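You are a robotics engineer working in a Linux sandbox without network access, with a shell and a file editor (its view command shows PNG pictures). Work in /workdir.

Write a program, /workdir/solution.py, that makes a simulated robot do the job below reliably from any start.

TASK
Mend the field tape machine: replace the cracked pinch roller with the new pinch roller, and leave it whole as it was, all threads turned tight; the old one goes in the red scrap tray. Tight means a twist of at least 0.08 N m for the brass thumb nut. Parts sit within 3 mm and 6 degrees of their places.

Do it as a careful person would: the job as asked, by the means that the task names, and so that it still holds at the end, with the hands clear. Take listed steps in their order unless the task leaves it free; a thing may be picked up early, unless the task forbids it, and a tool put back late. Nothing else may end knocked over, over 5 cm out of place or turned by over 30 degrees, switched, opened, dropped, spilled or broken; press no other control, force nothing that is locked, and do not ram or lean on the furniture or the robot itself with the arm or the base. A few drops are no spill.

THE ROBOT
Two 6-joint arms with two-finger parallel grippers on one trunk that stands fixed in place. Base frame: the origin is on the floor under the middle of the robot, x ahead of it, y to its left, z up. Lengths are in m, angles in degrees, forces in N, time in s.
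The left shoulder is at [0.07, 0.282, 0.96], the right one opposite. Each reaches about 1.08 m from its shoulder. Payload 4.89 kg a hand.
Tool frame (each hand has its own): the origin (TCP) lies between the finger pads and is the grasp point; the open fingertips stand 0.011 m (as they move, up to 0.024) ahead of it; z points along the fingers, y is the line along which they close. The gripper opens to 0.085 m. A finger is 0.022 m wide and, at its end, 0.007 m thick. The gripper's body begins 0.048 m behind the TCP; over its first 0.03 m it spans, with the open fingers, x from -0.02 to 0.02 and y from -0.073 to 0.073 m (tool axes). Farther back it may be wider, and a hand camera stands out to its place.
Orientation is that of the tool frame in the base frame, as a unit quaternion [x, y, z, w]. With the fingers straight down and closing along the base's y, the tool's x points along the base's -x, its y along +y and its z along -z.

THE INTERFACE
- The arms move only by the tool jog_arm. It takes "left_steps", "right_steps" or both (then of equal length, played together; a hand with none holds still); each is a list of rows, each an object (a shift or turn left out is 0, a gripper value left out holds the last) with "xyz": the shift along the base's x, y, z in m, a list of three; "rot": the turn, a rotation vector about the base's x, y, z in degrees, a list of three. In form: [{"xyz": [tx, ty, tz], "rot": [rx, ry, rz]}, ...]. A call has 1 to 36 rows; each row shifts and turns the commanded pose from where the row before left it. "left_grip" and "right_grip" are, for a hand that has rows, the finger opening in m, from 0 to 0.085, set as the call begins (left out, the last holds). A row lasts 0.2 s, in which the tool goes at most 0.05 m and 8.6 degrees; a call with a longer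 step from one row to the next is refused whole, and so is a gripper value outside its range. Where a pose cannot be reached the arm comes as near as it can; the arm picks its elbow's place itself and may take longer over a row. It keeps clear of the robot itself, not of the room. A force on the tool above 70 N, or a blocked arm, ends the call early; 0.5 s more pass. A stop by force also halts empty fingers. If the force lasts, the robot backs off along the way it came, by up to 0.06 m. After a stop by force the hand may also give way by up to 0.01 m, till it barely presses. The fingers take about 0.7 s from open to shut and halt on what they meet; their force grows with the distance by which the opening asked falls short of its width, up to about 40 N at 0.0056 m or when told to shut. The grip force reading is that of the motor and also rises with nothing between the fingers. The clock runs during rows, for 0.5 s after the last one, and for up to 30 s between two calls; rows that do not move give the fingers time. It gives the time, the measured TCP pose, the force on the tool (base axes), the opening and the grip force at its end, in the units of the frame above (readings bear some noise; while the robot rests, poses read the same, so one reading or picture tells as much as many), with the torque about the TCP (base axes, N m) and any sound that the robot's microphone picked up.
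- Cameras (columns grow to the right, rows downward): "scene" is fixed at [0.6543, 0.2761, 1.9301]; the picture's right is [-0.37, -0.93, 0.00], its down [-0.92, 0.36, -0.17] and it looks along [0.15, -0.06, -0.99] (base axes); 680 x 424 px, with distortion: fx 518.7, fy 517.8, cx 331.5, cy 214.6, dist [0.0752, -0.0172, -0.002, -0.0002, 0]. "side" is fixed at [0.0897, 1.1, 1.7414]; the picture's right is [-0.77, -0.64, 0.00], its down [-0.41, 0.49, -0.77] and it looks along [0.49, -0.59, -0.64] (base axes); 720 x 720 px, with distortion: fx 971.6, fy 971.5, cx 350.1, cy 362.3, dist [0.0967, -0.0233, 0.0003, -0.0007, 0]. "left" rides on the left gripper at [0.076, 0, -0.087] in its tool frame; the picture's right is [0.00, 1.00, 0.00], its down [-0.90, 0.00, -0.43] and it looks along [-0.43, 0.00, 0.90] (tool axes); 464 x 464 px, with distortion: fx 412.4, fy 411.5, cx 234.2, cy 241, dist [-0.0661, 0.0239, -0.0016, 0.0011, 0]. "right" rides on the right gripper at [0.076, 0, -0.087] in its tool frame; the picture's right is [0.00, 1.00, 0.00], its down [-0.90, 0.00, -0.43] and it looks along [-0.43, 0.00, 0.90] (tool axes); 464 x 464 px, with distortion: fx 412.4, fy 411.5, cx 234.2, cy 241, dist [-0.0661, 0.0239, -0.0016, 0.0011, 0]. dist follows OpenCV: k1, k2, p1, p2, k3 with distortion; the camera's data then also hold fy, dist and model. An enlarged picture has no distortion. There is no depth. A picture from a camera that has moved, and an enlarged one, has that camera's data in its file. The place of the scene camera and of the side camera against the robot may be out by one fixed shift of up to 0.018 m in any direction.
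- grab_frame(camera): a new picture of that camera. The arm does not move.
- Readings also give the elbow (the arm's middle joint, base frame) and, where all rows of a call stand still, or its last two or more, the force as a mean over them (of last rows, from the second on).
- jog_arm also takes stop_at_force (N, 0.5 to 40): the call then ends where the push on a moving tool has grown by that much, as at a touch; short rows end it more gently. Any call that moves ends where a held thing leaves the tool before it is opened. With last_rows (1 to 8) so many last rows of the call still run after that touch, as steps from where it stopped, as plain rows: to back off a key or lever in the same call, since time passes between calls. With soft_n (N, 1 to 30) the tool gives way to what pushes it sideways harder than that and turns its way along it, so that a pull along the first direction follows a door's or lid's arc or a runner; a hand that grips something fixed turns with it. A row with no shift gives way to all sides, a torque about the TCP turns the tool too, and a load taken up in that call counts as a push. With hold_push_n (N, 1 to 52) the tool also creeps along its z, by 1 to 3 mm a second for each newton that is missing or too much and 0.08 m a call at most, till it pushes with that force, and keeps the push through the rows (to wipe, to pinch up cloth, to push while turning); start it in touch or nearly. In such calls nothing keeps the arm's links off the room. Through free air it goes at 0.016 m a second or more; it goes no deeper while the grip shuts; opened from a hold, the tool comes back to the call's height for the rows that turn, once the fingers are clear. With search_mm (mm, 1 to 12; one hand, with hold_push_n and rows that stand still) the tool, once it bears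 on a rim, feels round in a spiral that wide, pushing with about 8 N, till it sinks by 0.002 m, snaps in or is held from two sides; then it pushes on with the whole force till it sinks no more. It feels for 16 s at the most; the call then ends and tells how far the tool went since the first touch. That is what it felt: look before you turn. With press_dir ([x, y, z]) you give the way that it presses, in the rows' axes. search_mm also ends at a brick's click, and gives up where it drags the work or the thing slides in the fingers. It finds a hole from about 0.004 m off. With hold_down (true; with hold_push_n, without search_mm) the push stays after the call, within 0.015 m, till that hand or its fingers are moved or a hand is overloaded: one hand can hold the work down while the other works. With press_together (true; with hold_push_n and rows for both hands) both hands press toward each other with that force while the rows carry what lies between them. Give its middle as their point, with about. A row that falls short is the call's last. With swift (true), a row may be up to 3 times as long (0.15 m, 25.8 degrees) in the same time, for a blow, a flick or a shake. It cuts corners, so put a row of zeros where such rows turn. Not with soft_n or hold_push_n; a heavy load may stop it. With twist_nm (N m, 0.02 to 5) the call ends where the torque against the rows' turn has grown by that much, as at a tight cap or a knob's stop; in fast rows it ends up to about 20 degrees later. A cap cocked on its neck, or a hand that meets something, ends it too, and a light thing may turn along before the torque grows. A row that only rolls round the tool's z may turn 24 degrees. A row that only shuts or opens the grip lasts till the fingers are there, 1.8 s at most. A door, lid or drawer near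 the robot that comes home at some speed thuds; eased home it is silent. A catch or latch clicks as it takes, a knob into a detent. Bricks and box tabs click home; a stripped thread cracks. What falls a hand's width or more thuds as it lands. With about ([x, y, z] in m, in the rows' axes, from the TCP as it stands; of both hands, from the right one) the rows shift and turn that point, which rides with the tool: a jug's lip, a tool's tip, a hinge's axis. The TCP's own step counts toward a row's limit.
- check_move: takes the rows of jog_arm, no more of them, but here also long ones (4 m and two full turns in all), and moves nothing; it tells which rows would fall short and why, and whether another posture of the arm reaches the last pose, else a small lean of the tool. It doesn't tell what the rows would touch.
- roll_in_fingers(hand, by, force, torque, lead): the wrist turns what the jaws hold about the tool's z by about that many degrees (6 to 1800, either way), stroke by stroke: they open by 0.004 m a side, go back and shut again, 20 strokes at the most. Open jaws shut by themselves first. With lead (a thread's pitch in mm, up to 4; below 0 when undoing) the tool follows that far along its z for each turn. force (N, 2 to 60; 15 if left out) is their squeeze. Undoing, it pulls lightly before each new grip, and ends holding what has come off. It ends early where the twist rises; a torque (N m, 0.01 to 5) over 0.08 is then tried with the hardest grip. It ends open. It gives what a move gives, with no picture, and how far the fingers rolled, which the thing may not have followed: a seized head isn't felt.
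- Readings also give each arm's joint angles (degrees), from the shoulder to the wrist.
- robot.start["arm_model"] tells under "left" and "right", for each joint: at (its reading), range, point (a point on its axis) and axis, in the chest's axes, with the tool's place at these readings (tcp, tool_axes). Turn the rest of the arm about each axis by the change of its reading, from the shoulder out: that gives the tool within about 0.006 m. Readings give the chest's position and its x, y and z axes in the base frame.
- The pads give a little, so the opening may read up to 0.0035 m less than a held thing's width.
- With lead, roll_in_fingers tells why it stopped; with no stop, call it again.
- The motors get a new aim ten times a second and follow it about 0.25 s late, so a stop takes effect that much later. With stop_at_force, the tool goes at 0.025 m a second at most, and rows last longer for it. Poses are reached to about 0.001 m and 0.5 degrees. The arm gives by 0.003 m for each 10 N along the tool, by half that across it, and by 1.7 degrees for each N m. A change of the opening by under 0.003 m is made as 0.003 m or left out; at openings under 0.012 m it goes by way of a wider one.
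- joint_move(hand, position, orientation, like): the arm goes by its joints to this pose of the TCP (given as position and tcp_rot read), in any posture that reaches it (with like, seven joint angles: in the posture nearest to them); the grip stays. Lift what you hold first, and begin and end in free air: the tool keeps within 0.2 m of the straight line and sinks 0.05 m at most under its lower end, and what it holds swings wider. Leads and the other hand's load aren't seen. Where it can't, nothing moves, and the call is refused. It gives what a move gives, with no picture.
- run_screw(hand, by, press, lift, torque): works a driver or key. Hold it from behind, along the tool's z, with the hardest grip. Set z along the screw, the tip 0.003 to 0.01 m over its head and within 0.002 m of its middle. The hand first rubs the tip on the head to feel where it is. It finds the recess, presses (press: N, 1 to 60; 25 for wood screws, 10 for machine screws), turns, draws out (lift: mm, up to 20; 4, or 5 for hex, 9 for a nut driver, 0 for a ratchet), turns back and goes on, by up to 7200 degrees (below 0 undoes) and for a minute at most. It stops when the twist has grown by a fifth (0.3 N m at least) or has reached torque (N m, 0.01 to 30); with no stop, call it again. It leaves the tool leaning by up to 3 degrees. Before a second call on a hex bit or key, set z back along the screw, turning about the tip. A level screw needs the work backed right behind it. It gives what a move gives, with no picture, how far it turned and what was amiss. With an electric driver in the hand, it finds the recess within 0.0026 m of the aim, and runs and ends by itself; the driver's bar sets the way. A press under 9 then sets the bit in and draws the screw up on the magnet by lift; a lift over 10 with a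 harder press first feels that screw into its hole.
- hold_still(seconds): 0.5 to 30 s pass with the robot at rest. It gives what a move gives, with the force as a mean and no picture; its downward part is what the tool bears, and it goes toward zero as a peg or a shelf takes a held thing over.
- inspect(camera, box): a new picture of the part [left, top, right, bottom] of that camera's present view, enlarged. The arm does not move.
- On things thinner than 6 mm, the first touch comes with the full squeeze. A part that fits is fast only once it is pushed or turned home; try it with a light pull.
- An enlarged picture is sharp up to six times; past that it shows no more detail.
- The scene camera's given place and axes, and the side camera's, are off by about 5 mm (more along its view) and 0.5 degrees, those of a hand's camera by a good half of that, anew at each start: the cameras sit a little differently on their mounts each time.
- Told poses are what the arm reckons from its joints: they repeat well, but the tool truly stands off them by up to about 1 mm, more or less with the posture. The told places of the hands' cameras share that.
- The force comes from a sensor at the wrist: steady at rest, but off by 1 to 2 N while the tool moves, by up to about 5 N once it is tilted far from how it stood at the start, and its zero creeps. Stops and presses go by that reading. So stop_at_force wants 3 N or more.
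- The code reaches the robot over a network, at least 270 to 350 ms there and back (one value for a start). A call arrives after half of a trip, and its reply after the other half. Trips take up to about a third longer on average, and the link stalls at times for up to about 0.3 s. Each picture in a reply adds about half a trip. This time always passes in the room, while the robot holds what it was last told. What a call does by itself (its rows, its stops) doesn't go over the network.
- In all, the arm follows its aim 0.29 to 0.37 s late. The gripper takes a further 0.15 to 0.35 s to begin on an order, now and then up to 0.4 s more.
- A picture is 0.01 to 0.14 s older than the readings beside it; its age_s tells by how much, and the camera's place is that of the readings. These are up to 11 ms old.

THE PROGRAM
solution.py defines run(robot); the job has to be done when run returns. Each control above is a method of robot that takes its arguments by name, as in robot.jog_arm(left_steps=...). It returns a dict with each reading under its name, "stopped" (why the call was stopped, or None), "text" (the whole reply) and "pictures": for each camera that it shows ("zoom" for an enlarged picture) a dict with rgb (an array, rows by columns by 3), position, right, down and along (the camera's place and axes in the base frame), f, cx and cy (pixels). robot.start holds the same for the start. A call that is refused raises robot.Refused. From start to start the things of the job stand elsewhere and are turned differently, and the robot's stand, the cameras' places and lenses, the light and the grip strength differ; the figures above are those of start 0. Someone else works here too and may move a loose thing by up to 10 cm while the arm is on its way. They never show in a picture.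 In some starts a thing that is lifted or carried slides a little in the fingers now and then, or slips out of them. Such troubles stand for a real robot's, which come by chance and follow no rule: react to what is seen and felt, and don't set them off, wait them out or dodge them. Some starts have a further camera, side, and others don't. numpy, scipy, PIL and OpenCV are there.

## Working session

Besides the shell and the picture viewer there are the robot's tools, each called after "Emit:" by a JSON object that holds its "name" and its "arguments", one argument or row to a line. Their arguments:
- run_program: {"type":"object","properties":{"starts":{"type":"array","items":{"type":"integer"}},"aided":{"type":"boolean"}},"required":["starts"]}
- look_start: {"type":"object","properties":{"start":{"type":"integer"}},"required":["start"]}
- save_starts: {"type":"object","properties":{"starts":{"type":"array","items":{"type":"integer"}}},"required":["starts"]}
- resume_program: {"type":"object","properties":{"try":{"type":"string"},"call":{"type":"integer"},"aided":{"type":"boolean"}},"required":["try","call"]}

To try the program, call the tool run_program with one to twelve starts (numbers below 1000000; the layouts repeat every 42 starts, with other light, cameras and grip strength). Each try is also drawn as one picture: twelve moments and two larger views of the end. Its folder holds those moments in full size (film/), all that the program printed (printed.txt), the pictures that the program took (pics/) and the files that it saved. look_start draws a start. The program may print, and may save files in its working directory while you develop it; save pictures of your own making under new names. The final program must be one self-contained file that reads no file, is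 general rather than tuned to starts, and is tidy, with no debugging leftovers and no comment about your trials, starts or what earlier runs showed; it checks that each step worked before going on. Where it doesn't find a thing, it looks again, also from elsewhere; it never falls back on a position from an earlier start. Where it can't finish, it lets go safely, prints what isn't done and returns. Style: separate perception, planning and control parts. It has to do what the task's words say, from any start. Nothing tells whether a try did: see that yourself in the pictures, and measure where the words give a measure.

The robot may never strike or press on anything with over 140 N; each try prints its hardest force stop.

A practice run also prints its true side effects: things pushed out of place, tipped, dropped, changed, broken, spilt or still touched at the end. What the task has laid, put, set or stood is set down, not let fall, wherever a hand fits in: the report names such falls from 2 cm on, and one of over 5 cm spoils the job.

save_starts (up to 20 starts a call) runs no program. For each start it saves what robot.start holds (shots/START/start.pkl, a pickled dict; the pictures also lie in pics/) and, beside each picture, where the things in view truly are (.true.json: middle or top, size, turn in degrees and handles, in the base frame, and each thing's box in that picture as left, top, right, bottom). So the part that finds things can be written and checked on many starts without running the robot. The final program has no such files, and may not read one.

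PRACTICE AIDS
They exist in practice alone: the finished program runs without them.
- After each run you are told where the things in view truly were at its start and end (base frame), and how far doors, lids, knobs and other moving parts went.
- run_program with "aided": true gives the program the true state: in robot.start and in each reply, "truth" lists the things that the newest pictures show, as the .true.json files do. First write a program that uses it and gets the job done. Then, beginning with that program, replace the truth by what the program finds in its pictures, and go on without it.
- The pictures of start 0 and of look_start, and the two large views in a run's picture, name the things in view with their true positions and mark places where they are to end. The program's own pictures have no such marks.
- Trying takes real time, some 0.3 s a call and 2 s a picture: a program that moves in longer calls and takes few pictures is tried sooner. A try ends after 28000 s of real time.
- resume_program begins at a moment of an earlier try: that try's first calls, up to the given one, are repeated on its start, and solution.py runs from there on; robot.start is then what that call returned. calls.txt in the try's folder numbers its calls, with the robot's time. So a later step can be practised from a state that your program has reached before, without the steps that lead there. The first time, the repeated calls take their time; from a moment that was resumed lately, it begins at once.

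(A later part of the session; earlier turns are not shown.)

View /workdir/pics/t.png

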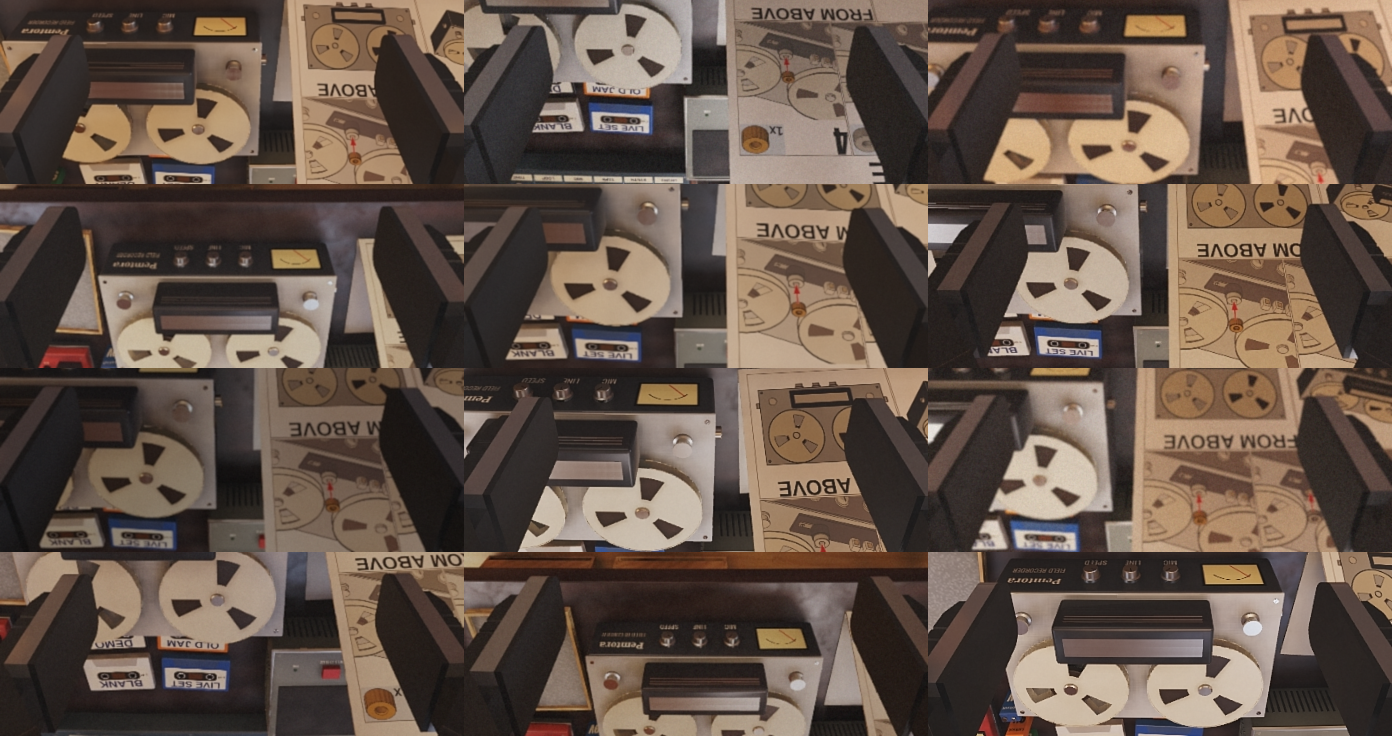

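```bash
cd /workdir; ls; ls dev runs; cat dev/base.py; cat dev/cam.py; cat dev/kin.py; cat dev/mont.py
```

```text
dev
pics
runs
shots
solution.py
start0
dev:
base.py
cam.py
e1.py
e2.py
e3.py
e4.py
e5.py
e6.py
e7.py
e8.py
kin.py
mont.py

runs:
004_start25
005_start0
006_start0
007_start0
008_start0
009_start0
010_start0
011_start0
012_start0
import numpy as np, pickle, time, cv2
from scipy.spatial.transform import Rotation as Rot
DOWN = Rot.from_quat([0,1,0,0])
def ori(yaw,tilt=0): return Rot.from_euler('z',yaw,degrees=True)*Rot.from_euler('y',-tilt,degrees=True)*DOWN
def project(c,P):
    P=np.asarray(P,float); Rm=np.array([c['right'],c['down'],c['along']],float)
    q=(P-np.array(c['position']))@Rm.T
    x=q[...,0]/q[...,2]; y=q[...,1]/q[...,2]
    if c.get('dist') is not None:
        k1,k2,p1,p2,k3=c['dist']; r2=x*x+y*y; g=1+k1*r2+k2*r2*r2+k3*r2**3
        x,y=x*g+2*p1*x*y+p2*(r2+2*x*x), y*g+p1*(r2+2*y*y)+2*p2*x*y
    return np.stack([c['f']*x+c['cx'],c.get('fy',c['f'])*y+c['cy']],-1)
class Arm:
    def __init__(s, robot, hand):
        s.r=robot; s.h=hand; s.last=robot.start; s.sync()
    def sync(s): s.cp=s.p; s.cR=s.R
    @property
    def p(s): return np.array(s.last[s.h+'_position'])
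    @property
    def R(s): return Rot.from_quat(s.last[s.h+'_tcp_rot'])
    @property
    def F(s): return np.array(s.last[s.h+'_contact_force'])
    def show(s,tag=''):
        l=s.last;h=s.h
        print(tag,'t',l['t'],'p',l[h+'_position'],'err',np.round((s.p-s.cp)*1000,1),np.round((s.R*s.cR.inv()).as_rotvec(degrees=True),2),'F',l[h+'_contact_force'],'M',l[h+'_moment'],'op',l[h+'_opening'],'gf',l[h+'_gripper_force'],'stop',l['stopped'])
        for ln in l['text'].split('\n'):
            if not ln.startswith(('t:','left_','right_','chest','left joints','right joints')): print('     >>',ln)
    def jog(s,rows,grip=None,**kw):
        a={s.h+'_steps':rows}
        if grip is not None: a[s.h+'_grip']=grip
        s.last=s.r.jog_arm(**a,**kw)
        for r in rows:
            s.cp=s.cp+r.get('xyz',[0,0,0]); s.cR=Rot.from_rotvec(r.get('rot',[0,0,0]),degrees=True)*s.cR
        if s.last['stopped'] or 'out of reach' in s.last['text']: s.sync()
        return s.last
    def fine(s,p,R=None,tol=0.00025):
        p=np.array(p); R=s.cR if R is None else R
        s.goto(p,R,wait=3,step=0.01)
        for i in range(4):
            e=p-s.p
            if np.abs(e).max()<tol: break
            s.jog([{'xyz':(e+[0,0,0.003]).tolist(),'rot':(R*s.R.inv()).as_rotvec(degrees=True).tolist()},{},{'xyz':[0,0,-0.003]},{},{},{}])
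            print('   fine',np.round(e*1000,2),'->',np.round((p-s.p)*1000,2))
    def goto(s,p,R=None,grip=None,step=0.04,wait=0,**kw):
        d=np.array(p)-s.cp
        rv=np.zeros(3) if R is None else (R*s.cR.inv()).as_rotvec(degrees=True)
        n=int(max(1,np.ceil(np.linalg.norm(d)/step),np.ceil(np.linalg.norm(rv)/8)))
        rows=[{'xyz':(d/n).tolist(),'rot':(rv/n).tolist()}]*n+[{'xyz':[0,0,0]}]*wait
        return s.jog(rows,grip,**kw)
    def grip(s,g):
        return s.jog([{'xyz':[0,0,0]}],g)
    def hold(s,t=0.5):
        s.last=s.r.hold_still(seconds=t); return s.last
    def look(s,P=None,half=0.03):
        r=s.r.grab_frame(camera=s.h); c=r['pictures'][s.h]
        if P is None: return r
        uv=project(c,P); h=half*c['f']/np.linalg.norm(np.array(P)-c['position'])
        b=np.clip(np.r_[uv-h,uv+h],0,464).astype(int).tolist()
        return s.r.inspect(camera=s.h,box=b)
def side(robot,P,half=0.04):
    c=robot.start['pictures']['side'] if 'side' in robot.start.get('pictures',{}) else robot.grab_frame(camera='side')['pictures']['side']
    uv=project(c,P); h=half*c['f']/np.linalg.norm(np.array(P)-c['position'])
    return robot.inspect(camera='side',box=np.r_[uv-h,uv+h].astype(int).tolist())
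def truth(rep,name):
    for th in rep['truth']:
        if th['name']==name: return th
def parts(rep):
    for t in rep['truth']:
        if any(k in t['name'] for k in ('pinch','collar','nut','cover')): print('   ',t['name'],t['centre'],t['yaw'],t['tilt'])
import numpy as np, cv2, json, pickle
from PIL import Image
def load(path):
    d=json.load(open(path.replace('.png','.json'))); d['rgb']=np.array(Image.open(path).convert('RGB')); return d
def project(c,P):
    P=np.asarray(P,float); Rm=np.array([c['right'],c['down'],c['along']],float)
    q=(P-np.array(c['position']))@Rm.T
    x=q[...,0]/q[...,2]; y=q[...,1]/q[...,2]
    if c.get('dist') is not None:
        k1,k2,p1,p2,k3=c['dist']; r2=x*x+y*y; g=1+k1*r2+k2*r2*r2+k3*r2**3
        x,y=x*g+2*p1*x*y+p2*(r2+2*x*x), y*g+p1*(r2+2*y*y)+2*p2*x*y
    return np.stack([c['f']*x+c['cx'],c.get('fy',c['f'])*y+c['cy']],-1)
def ray(c,uv):
    uv=np.asarray(uv,float).reshape(-1,1,2)
    K=np.array([[c['f'],0,c['cx']],[0,c.get('fy',c['f']),c['cy']],[0,0,1]])
    n=cv2.undistortPoints(uv,K,np.array(c.get('dist',[0]*5),float)).reshape(-1,2)
    Rm=np.array([c['right'],c['down'],c['along']],float)
    return np.c_[n,np.ones(len(n))]@Rm
def onplane(c,uv,z):
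    d=ray(c,uv); p=np.array(c['position']); return p+d*((z-p[2])/d[:,2:3])
def ortho(c,x0,x1,y0,y1,z,res):
    xs=np.arange(x1,x0,-res); ys=np.arange(y1,y0,-res)
    X,Y=np.meshgrid(xs,ys,indexing='ij'); uv=project(c,np.stack([X,Y,np.full_like(X,z)],-1)).astype(np.float32)
    return cv2.remap(c['rgb'],uv[...,0],uv[...,1],cv2.INTER_CUBIC)
def tri(cs,uvs):
    A=np.zeros((3,3));b=np.zeros(3)
    for c,uv in zip(cs,uvs):
        d=ray(c,uv)[0];d/=np.linalg.norm(d);M=np.eye(3)-np.outer(d,d);A+=M;b+=M@np.array(c['position'])
    return np.linalg.solve(A,b)
def grid(im,x1,y1,res,step,ox=0,oy=0):
    im=im.copy();H,W=im.shape[:2]
    for x in np.arange(np.ceil((x1-ox-H*res)/step)*step,x1-ox+1e-9,step):
        r=int(round((x1-ox-x)/res)); im[max(r-0,0):r+1,::3]=(0,255,0); cv2.putText(im,'%g'%round(x*1000),(2,r-2),0,0.4,(0,255,0))
    for y in np.arange(np.ceil((y1-oy-W*res)/step)*step,y1-oy+1e-9,step):
        r=int(round((y1-oy-y)/res)); im[::3,max(r,0):r+1]=(0,255,0); cv2.putText(im,'%g'%round(y*1000),(r+2,12),0,0.4,(0,255,0))
    return im
import numpy as np, pickle, json
from scipy.spatial.transform import Rotation as Rot
DOWN = Rot.from_quat([0,1,0,0])
class Kin:
    def __init__(s,start,hand):
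        m=start['arm_model'][hand]; k=[0,1,3,4,5,6]
        s.q0=np.radians(m['at'])[k]; s.lim=np.radians(m['range'])[k]
        s.pt=np.array(m['point'])[k]+start['chest position']; s.ax=np.array(m['axis'])[k]; s.ax/=np.linalg.norm(s.ax,axis=1)[:,None]
        s.tcp=np.array(m['tcp'])+start['chest position']; s.R0=Rot.from_matrix(np.array(m['tool_axes']).T).as_matrix()
    def fk(s,q):
        R=np.eye(3);t=np.zeros(3);A=[];P=[]
        for i in range(6):
            a=R@s.ax[i];p=R@s.pt[i]+t;A.append(a);P.append(p)
            Q=Rot.from_rotvec(a*(q[i]-s.q0[i])).as_matrix();R=Q@R;t=Q@(t-p)+p
        x=R@s.tcp+t;A=np.array(A);P=np.array(P)
        return x,R@s.R0,np.vstack([np.cross(A,x-P).T,A.T])
    def ik(s,p,R):
        q=s.q0.copy();Rm=R.as_matrix()
        for it in range(60):
            x,Rc,J=s.fk(q);e=np.r_[p-x,Rot.from_matrix(Rm@Rc.T).as_rotvec()]
            if np.abs(e).max()<1e-4: return np.degrees(q)
            d=J.T@np.linalg.solve(J@J.T+1e-4*np.eye(6),e); q=np.clip(q+d*min(1,0.4/np.abs(d).max()),s.lim[:,0],s.lim[:,1])
        return None
def ori(yaw,tilt): return Rot.from_euler('z',yaw,degrees=True)*Rot.from_euler('y',-tilt,degrees=True)*DOWN
import sys,glob
from PIL import Image, ImageDraw
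def mont(files,out,cols=4,size=464):
    rows=(len(files)+cols-1)//cols
    W=Image.new('RGB',(cols*size,rows*size))
    for i,f in enumerate(files):
        im=Image.open(f).convert('RGB'); s=size/max(im.size); im=im.resize((int(im.size[0]*s),int(im.size[1]*s)),Image.LANCZOS)
        ImageDraw.Draw(im).text((3,3),'/'.join(f.split('/')[-3::2]),fill=(0,255,0))
        W.paste(im,(size*(i%cols),size*(i//cols)))
    W.save(out)
if __name__=='__main__':
    mont(sys.argv[3:],'/workdir/pics/t.png',int(sys.argv[1]),int(sys.argv[2]))
```

```bash
cd /workdir; for i in 3 4 5 6 7 8; do echo "#### e$i"; cat dev/e$i.py; done; ls runs/008_start0 runs/008_start0/pics | head -150
```

```text
#### e3
def run(robot):
    L=Arm(robot,'left')
    L.goto([0.811,0.205,0.95], ori(90),grip=0.065); L.show()
    for i in range(3): L.hold(); L.show('hold')
    for d in (0.0002,0.0002,0.0005,-0.0003,-0.0003,-0.0003):
        L.jog([{'xyz':[d,d,d]},{},{}]); L.show('small %g'%d)
    for d in (0.2,0.2,-0.4):
        L.jog([{'rot':[d,d,d]},{},{}]); L.show('small rot %g'%d)
    L.goto([0.811,0.205,0.878], ori(90),step=0.02,wait=2); L.show()
    L.grip(0.0); L.show()
    L.goto([0.811,0.205,0.895],step=0.002); L.show()
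    L.goto([0.811,0.205,0.93],step=0.02); L.show()
    L.goto([0.85,-0.02,0.93],ori(6)); L.show()
    L.goto([0.85,-0.02,0.82],wait=2); L.show()
    L.goto([0.85,-0.02,0.80],step=0.002,stop_at_force=4); L.show('touch')
    L.hold(); L.show('hold'); L.sync()
    L.grip(0.065); L.show('open')
    L.goto([0.85,-0.02,0.95],wait=2); L.show()
    parts(L.look())
    S=np.array([0.808,0.169,0.869])
    L.goto([0.808,0.169,0.97],ori(0),wait=3); L.show(); L.look(S,0.05)
    L.goto([0.808,0.169,0.91],ori(0),grip=0.04,wait=3); L.show(); L.look(S,0.025)
    L.goto([0.808,0.169,0.91],ori(90),wait=3); L.show(); L.look(S,0.025)
    L.goto([0.808,0.169,0.91],ori(-90),wait=3); L.show(); L.look(S,0.025)
    L.goto([0.808,0.169,0.91],ori(0),wait=3); L.show()
    L.goto([0.84,0.169,0.93],ori(0,-25),wait=3); L.show(); L.look(S,0.025)
    L.goto([0.808,0.169,0.91],ori(0),wait=3); L.show()
    L.goto([0.808,0.169,0.885],step=0.01,wait=3); L.show(); L.look(S,0.025)
    L.grip(0.0); L.show('grip'); L.hold(); L.show(); parts(L.look(S,0.025))
    side(robot,S)
#### e4
def run(robot):
    L=Arm(robot,'left')
    C=np.array([0.811,0.205,0.875])
    def v(p,R):
        L.goto(p,R,wait=4); L.show(); L.look()
    L.goto([0.75,0.205,1.05],ori(0),grip=0.085)
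    v([0.80,0.205,1.05],ori(0)); v([0.80,0.205,1.0],ori(60)); v([0.80,0.205,1.0],ori(0)); v([0.80,0.205,1.0],ori(-60))
    v([0.83,0.205,1.0],ori(0,-15));
    L.goto([0.811,0.205,0.93],ori(0),grip=0.0,wait=3); L.goto([0.811,0.205,0.905],wait=3); L.show()
    L.goto([0.811,0.205,0.89],step=0.001,stop_at_force=3); L.show('touch'); L.hold(); L.show()
    L.goto([0.811,0.205,0.93],wait=2)
    L.goto([0.811,0.205,0.93], ori(90,15),grip=0.065,wait=3); L.show(); L.look()
    L.goto([0.811,0.205,0.878],step=0.02,wait=3); L.show()
    L.grip(0.0); L.show(); L.look()
    L.goto([0.811,0.205,0.895],step=0.002); L.show()
    L.goto([0.811,0.205,0.927],step=0.02); L.show()
    L.goto([0.906,0.28,0.927],ori(0,15),wait=2); L.show()
    L.goto([0.906,0.28,0.88],step=0.001,stop_at_force=4) if 0 else None
    L.goto([0.906,0.28,0.88],step=0.002,stop_at_force=4); L.show('touch')
    L.hold(); L.show('hold')
    L.grip(0.065); L.show('open')
    L.goto(L.p+[-0.01,0,0.05],wait=2); L.show()
    parts(L.look())
    L.goto([0.80,0.205,1.0],ori(0),grip=0.085)
    v([0.80,0.205,1.0],ori(0)); v([0.80,0.205,0.98],ori(70)); v([0.80,0.205,0.98],ori(0)); v([0.80,0.205,0.98],ori(-70))
    v([0.83,0.205,1.0],ori(0,-15));v([0.83,0.15,0.95],ori(0,-15));v([0.81,0.26,0.95],ori(0,0))
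    S=np.array([0.808,0.169,0.869])
    L.goto([0.808,0.169,0.93],ori(0),grip=0.04)
    for a in (90,-90,0):
        L.goto([0.808,0.169,0.905],ori(a),wait=4); L.show(); L.look(S,0.025)
    L.fine([0.808,0.169,0.885],ori(0)); L.show(); L.look(S,0.025)
    L.grip(0.0); L.show('grip'); L.hold(); L.show(); parts(L.look(S,0.025))
    side(robot,S)
#### e5
def run(robot):
    L=Arm(robot,'left')
    S=np.array([0.808,0.169,0.869])
    for i in range(10):
        L.last=robot.roll_in_fingers(hand='left',by=-360,lead=-0.8,force=30); L.sync(); L.show('roll')
        print('   ',[ (k,v) for k,v in L.last.items() if not k.startswith(('left','right','chest','text','truth','pictures'))])
        r=robot.grab_frame(camera='left'); print('   ',truth(r,'brass thumb nut'))
        if L.last['left_gripper_force']>5 and i>0: break
    L.look(S,0.025)
    side(robot,S)
#### e6
def run(robot):
    L=Arm(robot,'left')
    S=np.array([0.808,0.169,0.869]); C=np.array([0.811,0.205,0])
    def setdown(xy,z,R,op):
        L.goto([xy[0],xy[1],L.cp[2]],R,wait=1)
        L.goto([xy[0],xy[1],z+0.006],wait=3); L.show()
        L.goto([xy[0],xy[1],z-0.004],step=0.001,stop_at_force=3); L.show('touch')
        L.grip(op); L.show('open')
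    L.goto(L.p+[0,0,0.006],ori(0),wait=2); L.show()
    setdown(C+[-0.011,0.052,0],0.859,ori(0),0.029)
    parts(L.look(C+[-0.011,0.052,0.843],0.025))
    L.goto(L.cp+[0,0,0.045])
    L.goto([0.808,0.169,0.905],grip=0.032,wait=3); L.look(S-[0,0,.01],0.025)
    L.goto([0.808,0.169,0.877],step=0.01,wait=3); L.show(); L.grip(0); L.show('collar'); L.look(S-[0,0,.01],0.025)
    L.goto([0.808,0.169,0.902],step=0.002,wait=2); L.show(); parts(L.look(S+[0,0,.015],0.025))
    setdown(C+[-0.011,0.012,0],0.859,ori(0),0.031)
    parts(L.look(C+[-0.011,0.012,0.841],0.025))
    L.goto(L.cp+[0,0,0.045])
    L.goto([0.808,0.169,0.905],grip=0.036,wait=3); L.look(S-[0,0,.018],0.025)
    L.goto([0.808,0.169,0.864],step=0.01,wait=3); L.show(); L.grip(0); L.show('roller'); L.look(S-[0,0,.018],0.025)
    for i in range(3):
        L.jog([{'xyz':[0,0,0.002]}]*2); L.show()
    L.goto([0.808,0.169,0.903],step=0.002,wait=2); L.show(); parts(L.look(S+[0,0,.02],0.025))
    L.goto([0.79,0.0,0.903],wait=1)
    setdown([0.79,-0.012],0.788,ori(0),0.036)
    parts(L.look([0.79,-0.012,0.775],0.025))
    L.goto(L.cp+[0,0,0.12],wait=3); L.look([0.80,-0.04,0.775],0.06)
    L.goto([0.808,0.169,0.91],ori(0),wait=3); L.look(S-[0,0,0.01],0.025); side(robot,S-[0,0,0.02])
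    L.goto([0.808,0.169,0.90],ori(90),wait=3); L.look(S-[0,0,0.01],0.025)
    L.goto([0.808,0.169,0.91],ori(0),wait=3)
    L.goto([0.79,0.0,0.91],wait=1)
    L.goto([0.806,-0.063,0.83],ori(-30),wait=3); L.look([0.806,-0.063,0.775],0.025)
    L.goto([0.806,-0.063,0.788],step=0.01,wait=3); L.show(); L.grip(0); L.show('new roller'); L.look([0.806,-0.063,0.775],0.025)
    L.goto([0.80,-0.03,0.905],step=0.02)
    L.goto([0.808,0.169,0.905],ori(0),wait=3); L.show(); parts(L.look(S+[0,0,.02],0.025))
#### e7
def run(robot):
    L=Arm(robot,'left')
    S=np.array([0.808,0.169,0.869]); C=np.array([0.811,0.205,0])
    base=np.array([0.8083,0.1693])
    for dx,dy in ((0.001,0),(0.002,0),(0.003,0),(0,0.001),(0,0.002),(-0.0015,0),(0,0)):
        L.goto([base[0]+dx,base[1]+dy,0.901],ori(0),wait=3); L.show('above %g %g'%(dx,dy))
        L.goto([base[0]+dx,base[1]+dy,0.888],step=0.002,stop_at_force=4); L.show('down')
        print('      ',truth(robot.grab_frame(camera='left'),'new pinch roller'))
        if dx or dy: L.goto(np.r_[L.cp[:2],0.901],step=0.004)
    L.goto(np.r_[L.cp[:2],0.855],step=0.002,stop_at_force=6); L.show('seat')
    L.grip(0.036); parts(L.look(S-[0,0,.018],0.025))
    L.goto(np.r_[L.cp[:2],0.905],step=0.01)
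    L.goto([0.7995,0.2165,0.905],grip=0.031,wait=1); L.goto([0.7995,0.2165,0.86],step=0.01,wait=3); L.grip(0); L.show('collar')
    L.goto([0.7995,0.2165,0.905],step=0.01)
    for dx,dy in ((0.0015,0),(0,0.0015),(0,0)):
        L.goto([base[0]+dx,base[1]+dy,0.901],ori(0),wait=3); L.show('above %g %g'%(dx,dy))
        L.goto([base[0]+dx,base[1]+dy,0.888],step=0.002,stop_at_force=4); L.show('down')
        print('      ',truth(robot.grab_frame(camera='left'),'roller collar'))
        if dx or dy: L.goto(np.r_[L.cp[:2],0.901],step=0.004)
    L.goto(np.r_[L.cp[:2],0.87],step=0.002,stop_at_force=6); L.show('seat')
    L.grip(0.031); parts(L.look(S-[0,0,.01],0.025))
    L.goto(np.r_[L.cp[:2],0.905],step=0.01)
    L.goto([0.7998,0.2572,0.905],grip=0.029,wait=1); L.goto([0.7998,0.2572,0.86],step=0.01,wait=3); L.grip(0); L.show('nut')
    L.goto([0.7998,0.2572,0.905],step=0.01)
    L.goto([base[0],base[1],0.901],ori(0),wait=3); L.show('above'); L.look(S+[0,0,.015],0.025)
    L.goto([base[0],base[1],0.88],step=0.001,stop_at_force=4); L.show('down')
    parts(L.look(S+[0,0,.005],0.025)); L.hold(); L.show()
    for i in range(10):
        L.last=robot.roll_in_fingers(hand='left',by=(360 if i<2 else 1800),lead=1.0,force=30,torque=0.15); L.sync(); L.show('roll')
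        r=robot.grab_frame(camera='left'); print('   ',truth(r,'brass thumb nut'))
        if L.last['stopped']: break
    L.look(S,0.025)
#### e8
def run(robot):
    L=Arm(robot,'left')
    S=np.array([0.808,0.169,0.869]); C=np.array([0.811,0.205,0])
    L.show(); print(L.last['left_tcp_rot'],L.last['left_joint angles'])
    L.goto([0.808,0.1693,0.8855],ori(20),wait=3); L.hold(); L.show('free')
    L.grip(0); L.hold(); L.show('grip')
    for i in range(22):
        L.jog([{'rot':[0,0,-1.0 if i<10 else -3]},{},{},{}]); L.show('turn %d'%i)
        if i%3==0: print('       ',truth(robot.grab_frame(camera='left'),'brass thumb nut')['yaw'])
    L.grip(0.029); L.show()
    L.goto([0.808,0.1693,0.93],ori(0))
    L.goto([0.84,0.22,0.94],ori(0,15),grip=0.065)
    L.goto([0.8955,0.28,0.94],ori(0,15),wait=1)
    L.goto([0.9055,0.28,0.892],wait=3,step=0.01); L.grip(0); L.show('cover')
    L.goto([0.9055,0.28,0.927],step=0.01)
    L.goto([0.811,0.205,0.927],ori(90,15),wait=3); L.show(); parts(L.look())
    L.goto([0.811,0.205,0.872],step=0.002,stop_at_force=4); L.show('touch'); parts(L.look())
    for i in range(12):
        L.jog([{'xyz':[0,0,-0.001]},{},{}]); L.show()
    parts(L.look())
    L.grip(0.065); L.goto(L.p+[0,0,0.06]); parts(L.look())
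runs/008_start0:
calls.txt
film
film.png
pics
printed.txt
solution.py

runs/008_start0/pics:
000_left.json
000_left.png
000_right.json
000_right.png
000_scene.json
000_scene.png
000_side.json
000_side.png
003_left.json
003_left.png
006_left.json
006_left.png
008_left.json
008_left.png
011_left.json
011_left.png
013_left.json
013_left.png
023_left.json
023_left.png
027_left.json
027_left.png
037_left.json
037_left.png
041_left.json
041_left.png
044_left.json
044_left.png
046_left.json
046_left.png
049_left.json
049_left.png
051_left.json
051_left.png
054_left.json
054_left.png
056_left.json
056_left.png
060_left.json
060_left.png
061_zoom.json
061_zoom.png
065_left.json
065_left.png
066_zoom.json
066_zoom.png
069_left.json
069_left.png
070_zoom.json
070_zoom.png
077_left.json
077_left.png
078_zoom.json
078_zoom.png
082_left.json
082_left.png
083_zoom.json
083_zoom.png
084_zoom.json
084_zoom.png
```

```bash
cd /workdir; P=runs/008_start0/pics; python3 dev/mont.py 4 464 $P/003_left.png $P/006_left.png $P/008_left.png $P/011_left.png $P/013_left.png $P/023_left.png $P/041_left.png $P/044_left.png $P/049_left.png $P/051_left.png $P/054_left.png $P/056_left.png; cp pics/t.png pics/t1.png; python3 dev/mont.py 4 464 $P/060_left.png $P/061_zoom.png $P/066_zoom.png $P/070_zoom.png $P/069_left.png $P/077_left.png $P/078_zoom.png $P/083_zoom.png; cat shots/0/pics/000_scene.true.json | head -c 3000; ls shots/0/pics
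```

```text
{"time_s": 0.0, "things": [{"name": "new pinch roller", "centre": [0.806, -0.063, 0.768], "size": [0.025, 0.024, 0.014], "yaw": -49.0, "tilt": 0, "foot_top_z": [0.761, 0.775], "box": [445, 173, 458, 186]}, {"name": "head cover", "centre": [0.811, 0.205, 0.853], "size": [0.15, 0.047, 0.045], "yaw": -90.0, "tilt": 0, "foot_top_z": [0.83, 0.875], "box": [303, 191, 379, 239]}, {"name": "red scrap tray", "top": [0.865, -0.21, 0.759], "size": [0.074, 0.12], "yaw": -90.0}]}000_left.json
000_left.png
000_left.true.json
000_right.json
000_right.png
000_right.true.json
000_scene.json
000_scene.png
000_scene.true.json
000_side.json
000_side.png
000_side.true.json
```

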